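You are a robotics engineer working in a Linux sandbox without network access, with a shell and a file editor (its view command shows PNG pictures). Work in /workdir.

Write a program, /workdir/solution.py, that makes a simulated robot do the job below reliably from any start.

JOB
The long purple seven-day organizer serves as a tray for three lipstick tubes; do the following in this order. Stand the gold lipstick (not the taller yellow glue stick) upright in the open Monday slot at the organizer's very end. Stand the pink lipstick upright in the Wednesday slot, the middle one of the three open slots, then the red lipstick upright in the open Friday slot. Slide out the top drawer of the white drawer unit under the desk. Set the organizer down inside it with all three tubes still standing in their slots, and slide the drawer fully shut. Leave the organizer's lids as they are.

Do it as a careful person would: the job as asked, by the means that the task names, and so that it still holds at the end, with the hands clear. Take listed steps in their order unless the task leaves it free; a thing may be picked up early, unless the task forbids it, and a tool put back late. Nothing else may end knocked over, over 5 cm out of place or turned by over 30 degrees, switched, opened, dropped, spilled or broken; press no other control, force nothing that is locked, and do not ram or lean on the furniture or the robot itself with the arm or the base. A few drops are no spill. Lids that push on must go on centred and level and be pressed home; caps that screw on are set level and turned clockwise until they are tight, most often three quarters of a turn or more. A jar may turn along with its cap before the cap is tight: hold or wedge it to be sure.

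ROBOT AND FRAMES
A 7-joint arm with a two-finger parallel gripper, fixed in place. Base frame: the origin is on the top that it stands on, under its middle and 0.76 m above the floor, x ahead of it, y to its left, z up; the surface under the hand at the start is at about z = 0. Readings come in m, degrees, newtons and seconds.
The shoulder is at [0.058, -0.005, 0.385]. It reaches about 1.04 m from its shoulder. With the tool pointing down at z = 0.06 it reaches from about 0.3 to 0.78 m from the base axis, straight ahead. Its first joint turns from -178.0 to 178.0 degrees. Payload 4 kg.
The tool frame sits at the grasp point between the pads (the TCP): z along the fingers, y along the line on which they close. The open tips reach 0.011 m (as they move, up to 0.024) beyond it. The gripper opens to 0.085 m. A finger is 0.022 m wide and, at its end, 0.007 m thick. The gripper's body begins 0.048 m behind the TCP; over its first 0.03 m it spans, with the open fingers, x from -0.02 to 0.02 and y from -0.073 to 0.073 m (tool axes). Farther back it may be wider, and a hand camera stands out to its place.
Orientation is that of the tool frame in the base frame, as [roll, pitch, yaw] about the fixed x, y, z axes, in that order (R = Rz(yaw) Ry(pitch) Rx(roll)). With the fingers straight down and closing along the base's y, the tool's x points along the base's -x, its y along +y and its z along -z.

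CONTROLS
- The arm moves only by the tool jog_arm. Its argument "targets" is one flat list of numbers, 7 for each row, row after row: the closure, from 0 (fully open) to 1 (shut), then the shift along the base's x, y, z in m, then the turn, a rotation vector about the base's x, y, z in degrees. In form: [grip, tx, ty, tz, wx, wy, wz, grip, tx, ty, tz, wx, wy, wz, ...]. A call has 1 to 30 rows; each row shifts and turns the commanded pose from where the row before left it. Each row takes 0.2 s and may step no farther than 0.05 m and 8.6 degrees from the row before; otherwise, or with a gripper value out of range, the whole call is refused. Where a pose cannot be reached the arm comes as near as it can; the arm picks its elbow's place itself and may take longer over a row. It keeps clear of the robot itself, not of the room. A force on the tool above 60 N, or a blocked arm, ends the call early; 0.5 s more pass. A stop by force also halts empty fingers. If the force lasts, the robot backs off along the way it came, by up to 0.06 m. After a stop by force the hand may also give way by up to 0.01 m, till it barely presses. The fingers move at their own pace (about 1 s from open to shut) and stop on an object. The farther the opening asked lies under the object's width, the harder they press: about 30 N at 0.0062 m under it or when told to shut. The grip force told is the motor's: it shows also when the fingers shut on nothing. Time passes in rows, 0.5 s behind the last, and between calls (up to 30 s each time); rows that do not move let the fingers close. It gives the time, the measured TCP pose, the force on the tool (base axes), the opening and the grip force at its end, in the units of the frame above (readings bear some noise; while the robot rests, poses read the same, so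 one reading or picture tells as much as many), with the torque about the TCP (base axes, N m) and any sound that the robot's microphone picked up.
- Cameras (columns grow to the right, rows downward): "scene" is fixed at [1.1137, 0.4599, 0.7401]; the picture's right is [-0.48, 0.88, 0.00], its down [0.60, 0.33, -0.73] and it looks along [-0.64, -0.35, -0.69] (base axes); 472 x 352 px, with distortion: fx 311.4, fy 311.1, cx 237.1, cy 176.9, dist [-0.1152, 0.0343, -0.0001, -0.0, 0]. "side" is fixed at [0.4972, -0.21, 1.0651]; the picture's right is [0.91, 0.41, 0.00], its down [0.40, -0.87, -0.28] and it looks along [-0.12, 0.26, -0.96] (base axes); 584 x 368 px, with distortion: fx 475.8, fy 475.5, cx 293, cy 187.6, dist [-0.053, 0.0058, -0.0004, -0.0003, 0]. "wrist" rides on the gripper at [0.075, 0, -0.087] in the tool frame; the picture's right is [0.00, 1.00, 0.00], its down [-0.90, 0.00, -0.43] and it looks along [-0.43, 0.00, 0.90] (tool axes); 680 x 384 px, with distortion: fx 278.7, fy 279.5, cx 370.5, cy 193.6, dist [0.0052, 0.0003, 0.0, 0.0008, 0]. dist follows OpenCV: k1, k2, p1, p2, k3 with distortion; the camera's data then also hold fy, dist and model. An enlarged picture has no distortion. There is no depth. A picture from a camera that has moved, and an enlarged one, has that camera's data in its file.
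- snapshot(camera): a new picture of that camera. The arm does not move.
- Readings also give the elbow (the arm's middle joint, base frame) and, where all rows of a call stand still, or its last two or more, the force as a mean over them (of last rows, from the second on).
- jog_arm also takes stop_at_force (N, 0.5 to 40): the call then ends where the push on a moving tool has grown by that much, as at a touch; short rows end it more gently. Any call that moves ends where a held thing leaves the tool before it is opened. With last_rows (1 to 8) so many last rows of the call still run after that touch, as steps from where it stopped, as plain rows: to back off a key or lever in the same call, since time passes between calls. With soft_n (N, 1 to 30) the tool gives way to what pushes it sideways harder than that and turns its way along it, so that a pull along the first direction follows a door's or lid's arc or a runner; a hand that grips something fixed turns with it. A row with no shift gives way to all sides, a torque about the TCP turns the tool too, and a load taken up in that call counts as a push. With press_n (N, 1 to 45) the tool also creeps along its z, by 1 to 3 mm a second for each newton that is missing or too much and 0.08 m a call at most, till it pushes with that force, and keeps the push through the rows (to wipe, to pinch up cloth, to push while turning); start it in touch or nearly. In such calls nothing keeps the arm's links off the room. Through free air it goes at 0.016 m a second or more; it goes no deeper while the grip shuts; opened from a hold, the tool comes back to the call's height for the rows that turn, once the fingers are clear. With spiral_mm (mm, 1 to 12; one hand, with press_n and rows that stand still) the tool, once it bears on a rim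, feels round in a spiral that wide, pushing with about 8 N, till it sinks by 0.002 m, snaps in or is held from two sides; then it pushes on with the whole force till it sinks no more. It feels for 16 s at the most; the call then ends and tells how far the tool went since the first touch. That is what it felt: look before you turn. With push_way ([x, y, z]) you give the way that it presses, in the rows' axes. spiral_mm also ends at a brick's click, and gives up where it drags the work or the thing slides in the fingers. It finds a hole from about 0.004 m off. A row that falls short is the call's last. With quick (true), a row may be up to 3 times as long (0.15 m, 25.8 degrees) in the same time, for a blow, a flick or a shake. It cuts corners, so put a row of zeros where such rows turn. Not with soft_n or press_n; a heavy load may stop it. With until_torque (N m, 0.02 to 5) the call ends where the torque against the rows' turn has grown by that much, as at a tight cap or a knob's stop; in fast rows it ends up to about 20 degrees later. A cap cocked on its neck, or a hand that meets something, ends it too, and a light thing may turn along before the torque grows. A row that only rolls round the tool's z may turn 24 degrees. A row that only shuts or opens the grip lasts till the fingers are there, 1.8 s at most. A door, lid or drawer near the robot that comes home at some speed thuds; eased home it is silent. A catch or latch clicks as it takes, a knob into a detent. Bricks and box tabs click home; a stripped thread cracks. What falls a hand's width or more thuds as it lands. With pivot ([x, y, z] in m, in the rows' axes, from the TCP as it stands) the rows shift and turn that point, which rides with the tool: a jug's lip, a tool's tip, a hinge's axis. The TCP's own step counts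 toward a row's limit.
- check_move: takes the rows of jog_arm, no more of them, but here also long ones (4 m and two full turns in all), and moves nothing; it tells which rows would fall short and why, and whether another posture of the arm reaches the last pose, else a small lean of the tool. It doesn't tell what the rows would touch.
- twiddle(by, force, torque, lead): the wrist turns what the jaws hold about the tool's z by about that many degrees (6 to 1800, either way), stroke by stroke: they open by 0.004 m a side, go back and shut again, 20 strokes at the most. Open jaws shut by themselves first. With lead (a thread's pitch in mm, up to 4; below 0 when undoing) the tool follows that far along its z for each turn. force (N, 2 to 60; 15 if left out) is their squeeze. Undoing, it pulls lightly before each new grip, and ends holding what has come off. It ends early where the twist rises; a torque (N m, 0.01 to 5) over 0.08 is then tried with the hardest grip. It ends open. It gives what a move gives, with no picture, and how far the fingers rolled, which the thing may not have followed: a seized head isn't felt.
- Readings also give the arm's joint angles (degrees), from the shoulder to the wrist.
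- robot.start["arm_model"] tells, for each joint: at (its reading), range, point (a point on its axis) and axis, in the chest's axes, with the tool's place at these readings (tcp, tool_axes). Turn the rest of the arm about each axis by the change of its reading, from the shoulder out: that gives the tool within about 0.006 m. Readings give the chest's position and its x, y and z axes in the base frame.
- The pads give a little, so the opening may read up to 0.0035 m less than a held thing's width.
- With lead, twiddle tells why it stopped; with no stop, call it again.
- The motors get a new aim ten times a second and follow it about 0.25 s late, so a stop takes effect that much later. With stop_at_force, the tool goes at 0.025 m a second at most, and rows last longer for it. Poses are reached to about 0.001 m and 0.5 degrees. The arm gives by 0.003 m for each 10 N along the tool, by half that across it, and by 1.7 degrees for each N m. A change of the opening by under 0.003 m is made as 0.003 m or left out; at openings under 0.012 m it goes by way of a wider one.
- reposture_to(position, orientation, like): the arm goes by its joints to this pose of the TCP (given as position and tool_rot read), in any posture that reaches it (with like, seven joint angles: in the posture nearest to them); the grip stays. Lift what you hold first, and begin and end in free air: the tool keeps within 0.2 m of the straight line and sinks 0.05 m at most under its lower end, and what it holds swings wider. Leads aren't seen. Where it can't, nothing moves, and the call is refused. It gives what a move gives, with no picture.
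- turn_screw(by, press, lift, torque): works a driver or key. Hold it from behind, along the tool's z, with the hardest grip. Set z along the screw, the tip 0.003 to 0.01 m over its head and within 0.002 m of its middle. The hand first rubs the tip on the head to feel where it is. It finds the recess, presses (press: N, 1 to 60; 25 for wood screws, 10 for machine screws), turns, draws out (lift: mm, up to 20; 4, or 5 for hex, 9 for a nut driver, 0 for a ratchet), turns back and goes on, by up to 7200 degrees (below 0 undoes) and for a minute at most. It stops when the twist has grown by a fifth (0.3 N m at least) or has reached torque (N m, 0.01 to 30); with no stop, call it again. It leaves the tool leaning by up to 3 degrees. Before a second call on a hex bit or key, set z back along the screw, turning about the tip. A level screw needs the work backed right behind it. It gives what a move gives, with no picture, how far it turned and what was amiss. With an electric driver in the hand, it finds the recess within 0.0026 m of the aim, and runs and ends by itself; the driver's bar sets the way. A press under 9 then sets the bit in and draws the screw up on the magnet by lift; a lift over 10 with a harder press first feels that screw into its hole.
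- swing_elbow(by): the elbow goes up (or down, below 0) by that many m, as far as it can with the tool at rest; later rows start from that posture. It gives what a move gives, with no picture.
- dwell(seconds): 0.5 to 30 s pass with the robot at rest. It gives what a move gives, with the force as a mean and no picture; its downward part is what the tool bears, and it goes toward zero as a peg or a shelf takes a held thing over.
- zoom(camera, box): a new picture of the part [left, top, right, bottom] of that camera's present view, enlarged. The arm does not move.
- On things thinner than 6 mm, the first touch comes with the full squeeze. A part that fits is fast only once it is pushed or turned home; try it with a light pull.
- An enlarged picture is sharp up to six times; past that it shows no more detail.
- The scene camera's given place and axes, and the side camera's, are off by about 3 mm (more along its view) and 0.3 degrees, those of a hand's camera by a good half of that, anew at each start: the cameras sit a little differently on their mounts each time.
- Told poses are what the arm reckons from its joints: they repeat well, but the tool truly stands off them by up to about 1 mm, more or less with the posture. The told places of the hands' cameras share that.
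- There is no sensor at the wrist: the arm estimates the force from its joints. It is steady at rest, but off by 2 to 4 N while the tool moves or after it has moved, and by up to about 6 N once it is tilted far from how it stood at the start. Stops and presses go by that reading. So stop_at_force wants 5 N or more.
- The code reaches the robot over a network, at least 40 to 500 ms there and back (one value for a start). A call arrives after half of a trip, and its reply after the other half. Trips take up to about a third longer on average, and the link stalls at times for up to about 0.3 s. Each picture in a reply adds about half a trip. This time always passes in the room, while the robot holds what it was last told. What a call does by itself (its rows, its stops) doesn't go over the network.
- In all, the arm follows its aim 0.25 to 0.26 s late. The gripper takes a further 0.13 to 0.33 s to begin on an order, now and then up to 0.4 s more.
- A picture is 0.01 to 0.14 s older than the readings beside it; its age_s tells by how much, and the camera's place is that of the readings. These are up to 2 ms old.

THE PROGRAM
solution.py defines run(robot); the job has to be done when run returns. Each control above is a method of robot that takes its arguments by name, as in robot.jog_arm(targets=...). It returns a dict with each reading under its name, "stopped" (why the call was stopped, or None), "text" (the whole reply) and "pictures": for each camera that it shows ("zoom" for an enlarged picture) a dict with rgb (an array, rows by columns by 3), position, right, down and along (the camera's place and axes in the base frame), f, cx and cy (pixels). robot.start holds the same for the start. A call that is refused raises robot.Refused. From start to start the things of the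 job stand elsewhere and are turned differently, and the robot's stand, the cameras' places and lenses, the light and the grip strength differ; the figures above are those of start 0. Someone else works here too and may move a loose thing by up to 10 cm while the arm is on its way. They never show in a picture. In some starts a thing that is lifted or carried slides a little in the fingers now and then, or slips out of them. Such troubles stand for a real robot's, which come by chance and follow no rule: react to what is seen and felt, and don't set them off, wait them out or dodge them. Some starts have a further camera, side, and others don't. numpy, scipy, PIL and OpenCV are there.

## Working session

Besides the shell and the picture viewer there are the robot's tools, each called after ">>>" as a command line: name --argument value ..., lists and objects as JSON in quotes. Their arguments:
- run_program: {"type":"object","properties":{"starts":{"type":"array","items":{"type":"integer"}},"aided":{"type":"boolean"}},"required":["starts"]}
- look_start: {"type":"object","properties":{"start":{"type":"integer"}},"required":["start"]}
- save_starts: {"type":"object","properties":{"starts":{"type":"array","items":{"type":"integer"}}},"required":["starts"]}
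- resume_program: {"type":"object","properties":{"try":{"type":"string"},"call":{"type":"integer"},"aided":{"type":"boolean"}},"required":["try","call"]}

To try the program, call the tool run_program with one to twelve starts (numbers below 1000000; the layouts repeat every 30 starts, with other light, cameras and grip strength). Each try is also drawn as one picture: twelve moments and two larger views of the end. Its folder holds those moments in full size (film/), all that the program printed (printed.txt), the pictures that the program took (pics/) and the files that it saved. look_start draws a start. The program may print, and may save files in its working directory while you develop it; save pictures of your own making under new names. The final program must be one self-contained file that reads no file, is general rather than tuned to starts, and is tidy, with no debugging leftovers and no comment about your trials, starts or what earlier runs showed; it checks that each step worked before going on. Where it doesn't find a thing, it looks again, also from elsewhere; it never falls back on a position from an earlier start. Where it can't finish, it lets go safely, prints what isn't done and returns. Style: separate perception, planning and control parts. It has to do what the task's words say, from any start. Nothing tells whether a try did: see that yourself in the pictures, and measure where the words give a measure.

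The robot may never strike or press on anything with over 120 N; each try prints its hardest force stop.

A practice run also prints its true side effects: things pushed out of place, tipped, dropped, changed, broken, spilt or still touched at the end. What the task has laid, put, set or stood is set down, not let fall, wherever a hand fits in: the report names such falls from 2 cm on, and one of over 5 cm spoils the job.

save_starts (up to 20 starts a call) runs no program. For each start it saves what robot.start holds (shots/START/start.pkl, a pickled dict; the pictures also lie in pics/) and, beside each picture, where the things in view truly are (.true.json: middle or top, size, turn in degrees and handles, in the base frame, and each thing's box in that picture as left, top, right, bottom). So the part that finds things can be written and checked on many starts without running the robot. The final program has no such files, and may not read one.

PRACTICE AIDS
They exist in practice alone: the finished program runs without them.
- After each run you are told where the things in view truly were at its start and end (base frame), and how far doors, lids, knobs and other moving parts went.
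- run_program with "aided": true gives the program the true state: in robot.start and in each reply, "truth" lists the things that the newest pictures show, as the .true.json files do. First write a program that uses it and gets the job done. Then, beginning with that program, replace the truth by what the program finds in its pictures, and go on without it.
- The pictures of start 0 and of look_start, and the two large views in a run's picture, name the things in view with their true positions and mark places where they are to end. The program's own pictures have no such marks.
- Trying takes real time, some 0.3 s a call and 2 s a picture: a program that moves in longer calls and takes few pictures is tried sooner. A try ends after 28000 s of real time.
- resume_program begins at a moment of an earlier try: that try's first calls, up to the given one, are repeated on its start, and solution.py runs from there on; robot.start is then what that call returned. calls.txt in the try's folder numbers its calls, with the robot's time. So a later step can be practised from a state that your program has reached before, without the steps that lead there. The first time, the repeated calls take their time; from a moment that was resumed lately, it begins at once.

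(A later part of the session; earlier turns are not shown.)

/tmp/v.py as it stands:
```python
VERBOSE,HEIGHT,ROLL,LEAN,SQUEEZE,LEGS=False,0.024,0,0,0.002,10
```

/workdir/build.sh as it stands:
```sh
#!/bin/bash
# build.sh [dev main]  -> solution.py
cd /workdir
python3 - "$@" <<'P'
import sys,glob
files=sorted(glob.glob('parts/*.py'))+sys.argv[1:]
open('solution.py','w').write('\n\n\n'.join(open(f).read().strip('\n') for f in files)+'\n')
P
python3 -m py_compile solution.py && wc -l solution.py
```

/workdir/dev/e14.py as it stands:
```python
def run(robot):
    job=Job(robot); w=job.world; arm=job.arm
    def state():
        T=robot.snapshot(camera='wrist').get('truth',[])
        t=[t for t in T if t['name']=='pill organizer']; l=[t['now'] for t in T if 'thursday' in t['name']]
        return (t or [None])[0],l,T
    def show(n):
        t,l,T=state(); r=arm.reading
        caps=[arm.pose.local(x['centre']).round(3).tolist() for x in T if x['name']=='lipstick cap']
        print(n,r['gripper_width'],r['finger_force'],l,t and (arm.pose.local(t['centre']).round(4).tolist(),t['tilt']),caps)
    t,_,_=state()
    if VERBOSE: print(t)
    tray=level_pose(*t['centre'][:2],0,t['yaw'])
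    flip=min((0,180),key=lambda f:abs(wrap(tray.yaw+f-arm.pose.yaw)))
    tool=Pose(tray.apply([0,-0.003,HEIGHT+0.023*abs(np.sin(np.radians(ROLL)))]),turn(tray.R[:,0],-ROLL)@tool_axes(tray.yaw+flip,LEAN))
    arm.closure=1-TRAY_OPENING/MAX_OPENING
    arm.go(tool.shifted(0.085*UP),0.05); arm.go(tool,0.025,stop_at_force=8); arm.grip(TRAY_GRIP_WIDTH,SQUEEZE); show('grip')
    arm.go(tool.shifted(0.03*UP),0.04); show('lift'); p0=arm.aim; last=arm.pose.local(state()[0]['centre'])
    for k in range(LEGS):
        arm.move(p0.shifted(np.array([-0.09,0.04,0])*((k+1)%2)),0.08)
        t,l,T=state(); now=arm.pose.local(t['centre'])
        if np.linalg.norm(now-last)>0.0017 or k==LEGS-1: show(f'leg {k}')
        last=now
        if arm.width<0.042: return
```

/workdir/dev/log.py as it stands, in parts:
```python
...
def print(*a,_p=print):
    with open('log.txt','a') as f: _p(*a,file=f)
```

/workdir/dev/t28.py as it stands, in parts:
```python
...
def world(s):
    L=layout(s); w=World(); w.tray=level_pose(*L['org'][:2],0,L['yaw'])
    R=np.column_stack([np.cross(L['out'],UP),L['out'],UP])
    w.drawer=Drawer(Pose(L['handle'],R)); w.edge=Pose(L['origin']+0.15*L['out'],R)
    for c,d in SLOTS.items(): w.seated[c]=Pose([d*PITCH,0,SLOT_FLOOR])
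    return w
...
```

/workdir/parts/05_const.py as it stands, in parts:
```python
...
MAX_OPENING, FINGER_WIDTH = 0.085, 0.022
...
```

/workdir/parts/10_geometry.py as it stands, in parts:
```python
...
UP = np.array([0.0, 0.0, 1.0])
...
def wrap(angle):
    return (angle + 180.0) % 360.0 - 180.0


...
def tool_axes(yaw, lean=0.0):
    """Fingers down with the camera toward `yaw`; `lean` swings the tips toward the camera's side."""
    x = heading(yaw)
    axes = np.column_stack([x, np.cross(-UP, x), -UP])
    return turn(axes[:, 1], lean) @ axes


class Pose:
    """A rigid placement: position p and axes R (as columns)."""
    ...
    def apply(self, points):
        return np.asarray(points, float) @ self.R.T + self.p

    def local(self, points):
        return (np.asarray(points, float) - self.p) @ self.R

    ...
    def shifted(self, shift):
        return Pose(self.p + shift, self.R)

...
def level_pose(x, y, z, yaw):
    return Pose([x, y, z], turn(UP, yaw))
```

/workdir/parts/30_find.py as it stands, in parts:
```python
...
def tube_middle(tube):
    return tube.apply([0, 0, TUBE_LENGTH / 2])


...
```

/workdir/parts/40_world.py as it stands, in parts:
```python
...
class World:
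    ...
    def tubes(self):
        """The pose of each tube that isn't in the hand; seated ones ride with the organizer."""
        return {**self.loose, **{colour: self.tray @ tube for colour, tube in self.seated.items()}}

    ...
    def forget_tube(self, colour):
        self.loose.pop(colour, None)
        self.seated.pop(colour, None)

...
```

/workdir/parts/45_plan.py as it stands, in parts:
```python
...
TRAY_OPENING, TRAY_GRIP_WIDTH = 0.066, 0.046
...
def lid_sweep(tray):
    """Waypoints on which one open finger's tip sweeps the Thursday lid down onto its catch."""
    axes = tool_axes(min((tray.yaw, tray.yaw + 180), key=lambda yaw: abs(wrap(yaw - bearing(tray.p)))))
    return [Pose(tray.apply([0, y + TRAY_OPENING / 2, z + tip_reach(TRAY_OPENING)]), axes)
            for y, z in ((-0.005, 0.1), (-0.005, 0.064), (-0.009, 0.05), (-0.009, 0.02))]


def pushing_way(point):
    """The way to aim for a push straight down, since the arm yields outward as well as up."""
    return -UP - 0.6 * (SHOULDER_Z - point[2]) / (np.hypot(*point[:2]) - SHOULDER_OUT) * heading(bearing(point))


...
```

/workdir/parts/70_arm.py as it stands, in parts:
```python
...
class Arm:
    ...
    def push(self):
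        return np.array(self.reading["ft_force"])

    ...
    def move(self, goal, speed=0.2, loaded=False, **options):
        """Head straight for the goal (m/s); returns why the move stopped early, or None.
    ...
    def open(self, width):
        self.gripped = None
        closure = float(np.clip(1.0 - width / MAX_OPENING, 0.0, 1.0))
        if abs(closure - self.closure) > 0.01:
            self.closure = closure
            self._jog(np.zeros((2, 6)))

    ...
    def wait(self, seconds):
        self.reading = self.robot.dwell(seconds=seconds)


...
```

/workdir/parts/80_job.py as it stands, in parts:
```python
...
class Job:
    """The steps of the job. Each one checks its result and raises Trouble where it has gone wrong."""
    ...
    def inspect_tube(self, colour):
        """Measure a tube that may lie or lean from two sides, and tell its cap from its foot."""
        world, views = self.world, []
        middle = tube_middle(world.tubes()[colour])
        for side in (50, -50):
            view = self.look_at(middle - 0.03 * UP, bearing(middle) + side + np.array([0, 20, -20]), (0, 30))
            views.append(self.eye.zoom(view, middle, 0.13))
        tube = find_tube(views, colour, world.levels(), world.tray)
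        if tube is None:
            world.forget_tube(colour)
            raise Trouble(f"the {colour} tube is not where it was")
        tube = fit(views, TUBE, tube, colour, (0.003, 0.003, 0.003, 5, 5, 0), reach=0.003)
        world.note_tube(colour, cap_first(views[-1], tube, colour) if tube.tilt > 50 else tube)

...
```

```bash
cd /workdir && sed -i 's/>0.0017 or k==LEGS-1/>0.0012 or k in (0,LEGS-1)/; s/,caps)$/,caps[:2])/' dev/e14.py && echo 'VERBOSE,HEIGHT,ROLL,LEAN,SQUEEZE,LEGS=False,0.024,0,0,0.003,24' > /tmp/v.py && ./build.sh /tmp/v.py dev/e14.py; sed -n 155,170p runs/041_start912/calls.txt | tr '\n' ';'; echo; sed -n 154,170p runs/037_start617/calls.txt | tr '\n' ';'; echo; sed -n 195,216p runs/037_start617/calls.txt | tr '\n' ';'
```

```text
1831 solution.py
155 237.4 s jog_arm;156 237.5 s snapshot;157 239.4 s jog_arm;158 240.4 s jog_arm;159 242.1 s jog_arm;160 243.9 s jog_arm;161 246.5 s jog_arm;162 248.2 s jog_arm;163 252.4 s jog_arm;164 253.8 s jog_arm;165 255.4 s jog_arm;166 257.0 s jog_arm;167 259.1 s jog_arm;168 260.9 s jog_arm;169 262.6 s jog_arm;170 263.6 s jog_arm;
154 244.2 s snapshot;155 246.1 s jog_arm;156 247.2 s jog_arm;157 248.8 s jog_arm;158 250.7 s jog_arm;159 253.3 s jog_arm;160 255.2 s jog_arm;161 259.5 s jog_arm;162 261.1 s jog_arm;163 262.6 s jog_arm;164 264.1 s jog_arm;165 266.1 s jog_arm;166 268.0 s jog_arm;167 269.8 s jog_arm;168 270.9 s jog_arm;169 271.0 s snapshot;170 273.8 s jog_arm;
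195 321.1 s snapshot;196 323.6 s jog_arm;197 326.8 s jog_arm;198 328.5 s jog_arm;199 331.9 s jog_arm;200 336.8 s reposture_to;201 336.9 s check_move;202 340.2 s jog_arm;203 342.3 s jog_arm;204 342.4 s snapshot;205 347.4 s jog_arm;206 349.3 s jog_arm;207 349.4 s snapshot;208 351.8 s jog_arm;209 353.5 s jog_arm;210 355.1 s jog_arm;211 358.6 s jog_arm;212 362.5 s reposture_to;213 362.7 s check_move;214 366.0 s jog_arm;215 368.0 s jog_arm;216 368.2 s snapshot;
```

>>> resume_program --try "055_start906" --call 158 --aided true

```text
start 906: the program ran to its end; ended at 327 s after 65 calls; force stops 0; side effects: pill week is still touched; pill week thu is still touched; picture: runs/059_start906/film.png
truly, at the start (base frame, m): lipstick middle [0.49, -0.05, 0.033], turned 0.0 degrees; pill organizer Monday cell top [0.763, 0.122, 0.004], turned -108.0 degrees; lipstick middle [0.65, -0.06, 0.033], turned 0.0 degrees; pill organizer Wednesday cell top [0.744, 0.063, 0.004], turned -108.0 degrees; lipstick middle [0.47, 0.04, 0.033], turned 0.0 degrees; pill organizer Friday cell top [0.726, 0.003, 0.004], turned -108.0 degrees; desk top drawer middle [0.765, -0.13, -0.171], slid to 0.0 (shut 0.0, open 0.447); pill organizer middle [0.735, 0.033, 0.01], turned -108.0 degrees; lipstick cap middle [0.47, 0.04, 0.052], turned 0.0 degrees; lipstick cap middle [0.49, -0.05, 0.052], turned 0.0 degrees
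truly, at the end (base frame, m): lipstick middle [0.765, 0.123, 0.059], turned -61.0 degrees; pill organizer Monday cell top [0.762, 0.121, 0.026], turned -108.0 degrees; lipstick middle [0.745, 0.064, 0.062], turned -15.0 degrees; pill organizer Wednesday cell top [0.743, 0.062, 0.029], turned -108.0 degrees; pill organizer Friday cell top [0.724, 0.004, 0.032], turned -108.0 degrees; desk top drawer middle [0.765, 0.169, -0.171], slid to 0.2995 (shut 0.0, open 0.447); pill organizer middle [0.734, 0.033, 0.037], turned -108.0 degrees; desk pedestal drawer1 top [0.765, 0.107, -0.206], turned 180.0 degrees; pill organizer thursday lid middle [0.732, 0.035, 0.051], turned to 5.7 degrees (shut 0.0, open 125.0); lipstick cap middle [0.727, 0.005, 0.084], turned -15.0 degrees; lipstick cap middle [0.746, 0.065, 0.08], turned -15.0 degrees; pill organizer friday lid middle [0.757, -0.006, 0.067], turned to 125.0 degrees (shut 0.0, open 125.0); pill organizer wednesday lid middle [0.777, 0.053, 0.064], turned to 125.0 degrees (shut 0.0, open 125.0); pill organizer saturday lid middle [0.712, -0.024, 0.052], turned to -0.0 degrees (shut 0.0, open 125.0); pill organizer tuesday lid middle [0.751, 0.094, 0.046], turned to -0.0 degrees (shut 0.0, open 125.0); lipstick cap middle [0.766, 0.124, 0.077], turned -61.0 degrees
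truly, parts that move: desk top drawer slides from 0 (shut) to 447 (open) mm: 0 at the start, 0 to 299.5 on the way, 299.5 at the end; pill organizer wednesday lid turns from 0 (shut) to 125 (open) degrees: 125 at the start, 125 to 125 on the way, 125 at the end; pill organizer friday lid turns from 0 (shut) to 125 (open) degrees: 125 at the start, 125 to 125 on the way, 125 at the end; pill organizer thursday lid turns from 0 (shut) to 125 (open) degrees: -0 at the start, -0 to 6.3 on the way, 5.7 at the end; pill organizer tuesday lid turns from 0 (shut) to 125 (open) degrees: -0 at the start, -0 to -0 on the way, -0 at the end; pill organizer saturday lid turns from 0 (shut) to 125 (open) degrees: -0 at the start, -0 to -0 on the way, -0 at the end
grip 0.0461 17.8 [-0.0] ([0.0, 0.0026, 0.0124], 0) [[-0.031, 0.004, -0.034], [0.032, 0.004, -0.034]]
lift 0.0455 18.2 [-0.0] ([-0.0001, 0.0034, 0.0129], 0) [[-0.031, 0.005, -0.033], [0.031, 0.004, -0.033]]
leg 0 0.0455 17.4 [-0.0] ([0.0004, 0.0028, 0.0128], 0) [[-0.031, 0.005, -0.033], [0.032, 0.004, -0.033]]
leg 1 0.0455 17.7 [-0.0] ([-0.0008, 0.0029, 0.0131], 0) [[-0.032, 0.005, -0.032], [0.031, 0.004, -0.033]]
leg 2 0.0455 17.8 [-0.0] ([0.0004, 0.0031, 0.0128], 0) [[-0.031, 0.005, -0.033], [0.032, 0.004, -0.033]]
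leg 11 0.0455 17.5 [4.6] ([0.0005, 0.0021, 0.0167], 2) [[-0.028, 0.004, -0.03], [0.033, 0.003, -0.027]]
leg 12 0.0455 17.1 [5.8] ([0.0002, 0.003, 0.0175], 3) [[-0.028, 0.005, -0.029], [0.034, 0.004, -0.026]]
leg 14 0.0455 17.0 [5.7] ([0.0003, 0.0028, 0.0178], 3) [[-0.029, 0.005, -0.029], [0.034, 0.005, -0.026]]
leg 21 0.0455 16.9 [5.7] ([-0.0, 0.003, 0.0175], 3) [[-0.029, 0.005, -0.029], [0.034, 0.005, -0.026]]
leg 22 0.0455 17.0 [5.7] ([-0.0003, 0.0021, 0.0183], 3) [[-0.029, 0.005, -0.029], [0.034, 0.005, -0.026]]
leg 23 0.0455 17.0 [5.7] ([-0.0001, 0.0028, 0.0175], 3) [[-0.029, 0.005, -0.029], [0.034, 0.004, -0.026]]
```

```bash
cd /workdir && python3 - <<'P'
s=open('dev/e14.py').read()
s=s.replace("    for k in range(LEGS):\n","    for k in range(WAITS):\n        arm.wait(2.0); show(f'still {k}')\n        if arm.width<0.042: return\n    for k in range(LEGS):\n")
open('dev/e14.py','w').write(s)
P
echo 'VERBOSE,HEIGHT,ROLL,LEAN,SQUEEZE,LEGS,WAITS=False,0.024,0,0,0.012,4,6' > /tmp/v.py && ./build.sh /tmp/v.py dev/e14.py
```

```text
1834 solution.py
```

>>> resume_program --try "055_start906" --call 158 --aided true

```text
start 906: the program ran to its end; ended at 286 s after 31 calls; force stops 0; side effects: pill week is still touched; pill week thu is still touched; picture: runs/060_start906/film.png
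truly, at the start (base frame, m): lipstick middle [0.49, -0.05, 0.033], turned 0.0 degrees; pill organizer Monday cell top [0.763, 0.122, 0.004], turned -108.0 degrees; lipstick middle [0.65, -0.06, 0.033], turned 0.0 degrees; pill organizer Wednesday cell top [0.744, 0.063, 0.004], turned -108.0 degrees; lipstick middle [0.47, 0.04, 0.033], turned 0.0 degrees; pill organizer Friday cell top [0.726, 0.003, 0.004], turned -108.0 degrees; desk top drawer middle [0.765, -0.13, -0.171], slid to 0.0 (shut 0.0, open 0.447); pill organizer middle [0.735, 0.033, 0.01], turned -108.0 degrees; lipstick cap middle [0.47, 0.04, 0.052], turned 0.0 degrees; lipstick cap middle [0.49, -0.05, 0.052], turned 0.0 degrees
truly, at the end (base frame, m): lipstick middle [0.765, 0.122, 0.067], turned -61.0 degrees; pill organizer Monday cell top [0.764, 0.122, 0.034], turned -108.0 degrees; lipstick middle [0.746, 0.064, 0.067], turned -15.0 degrees; pill organizer Wednesday cell top [0.745, 0.063, 0.034], turned -108.0 degrees; desk top drawer middle [0.765, 0.169, -0.171], slid to 0.2995 (shut 0.0, open 0.447); pill organizer middle [0.735, 0.034, 0.04], turned -108.0 degrees; desk pedestal drawer1 top [0.765, 0.107, -0.206], turned 180.0 degrees; pill organizer thursday lid middle [0.733, 0.035, 0.052], turned to -0.0 degrees (shut 0.0, open 125.0); lipstick cap middle [0.728, 0.004, 0.086], turned -15.0 degrees; lipstick cap middle [0.746, 0.064, 0.086], turned -15.0 degrees; pill organizer friday lid middle [0.758, -0.006, 0.069], turned to 125.0 degrees (shut 0.0, open 125.0); pill organizer wednesday lid middle [0.777, 0.053, 0.069], turned to 125.0 degrees (shut 0.0, open 125.0); pill organizer saturday lid middle [0.714, -0.024, 0.052], turned to -0.0 degrees (shut 0.0, open 125.0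); pill organizer tuesday lid middle [0.751, 0.094, 0.052], turned to -0.0 degrees (shut 0.0, open 125.0); lipstick cap middle [0.765, 0.122, 0.086], turned -61.0 degrees; pill organizer monday lid middle [0.796, 0.112, 0.069], turned to 125.0 degrees (shut 0.0, open 125.0)
truly, parts that move: desk top drawer slides from 0 (shut) to 447 (open) mm: 0 at the start, 0 to 299.5 on the way, 299.5 at the end; pill organizer wednesday lid turns from 0 (shut) to 125 (open) degrees: 125 at the start, 125 to 125 on the way, 125 at the end; pill organizer friday lid turns from 0 (shut) to 125 (open) degrees: 125 at the start, 125 to 125 on the way, 125 at the end; pill organizer thursday lid turns from 0 (shut) to 125 (open) degrees: -0 at the start, -0 to -0 on the way, -0 at the end; pill organizer tuesday lid turns from 0 (shut) to 125 (open) degrees: -0 at the start, -0 to -0 on the way, -0 at the end; pill organizer saturday lid turns from 0 (shut) to 125 (open) degrees: -0 at the start, -0 to -0 on the way, -0 at the end; pill organizer monday lid turns from 0 (shut) to 125 (open) degrees: 125 at the start, 125 to 125 on the way, 125 at the end
grip 0.0461 31.1 [-0.0] ([0.0004, 0.0027, 0.0148], 0) [[-0.031, 0.004, -0.031], [0.032, 0.004, -0.031]]
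lift 0.0461 31.1 [-0.0] ([0.0006, 0.0023, 0.0146], 0) [[-0.03, 0.005, -0.03], [0.032, 0.003, -0.03]]
still 0 0.0461 30.4 [-0.0] ([0.0007, 0.0023, 0.0143], 0) [[-0.031, 0.005, -0.031], [0.033, 0.003, -0.031]]
still 1 0.0461 30.6 [-0.0] ([0.0007, 0.0023, 0.0143], 0) [[-0.031, 0.005, -0.031], [0.033, 0.003, -0.031]]
still 2 0.0461 30.4 [-0.0] ([0.0007, 0.0023, 0.0143], 0) [[-0.031, 0.005, -0.031], [0.033, 0.003, -0.031]]
still 3 0.0461 30.6 [-0.0] ([0.0007, 0.0023, 0.0143], 0) [[-0.031, 0.005, -0.031], [0.033, 0.003, -0.031]]
still 4 0.0461 30.7 [-0.0] ([0.0007, 0.0023, 0.0143], 0) [[-0.031, 0.005, -0.031], [0.033, 0.003, -0.031]]
still 5 0.0461 30.9 [-0.0] ([0.0007, 0.0023, 0.0143], 0) [[-0.031, 0.005, -0.031], [0.033, 0.003, -0.031]]
leg 0 0.0461 30.8 [-0.0] ([-0.0001, 0.003, 0.0143], 0) [[-0.031, 0.006, -0.031], [0.032, 0.004, -0.031]]
leg 1 0.0461 31.0 [-0.0] ([0.0009, 0.0031, 0.0149], 0) [[-0.031, 0.005, -0.031], [0.032, 0.004, -0.031]]
leg 3 0.0461 30.5 [-0.0] ([0.0005, 0.0026, 0.0144], 0) [[-0.03, 0.005, -0.031], [0.032, 0.004, -0.032]]
```

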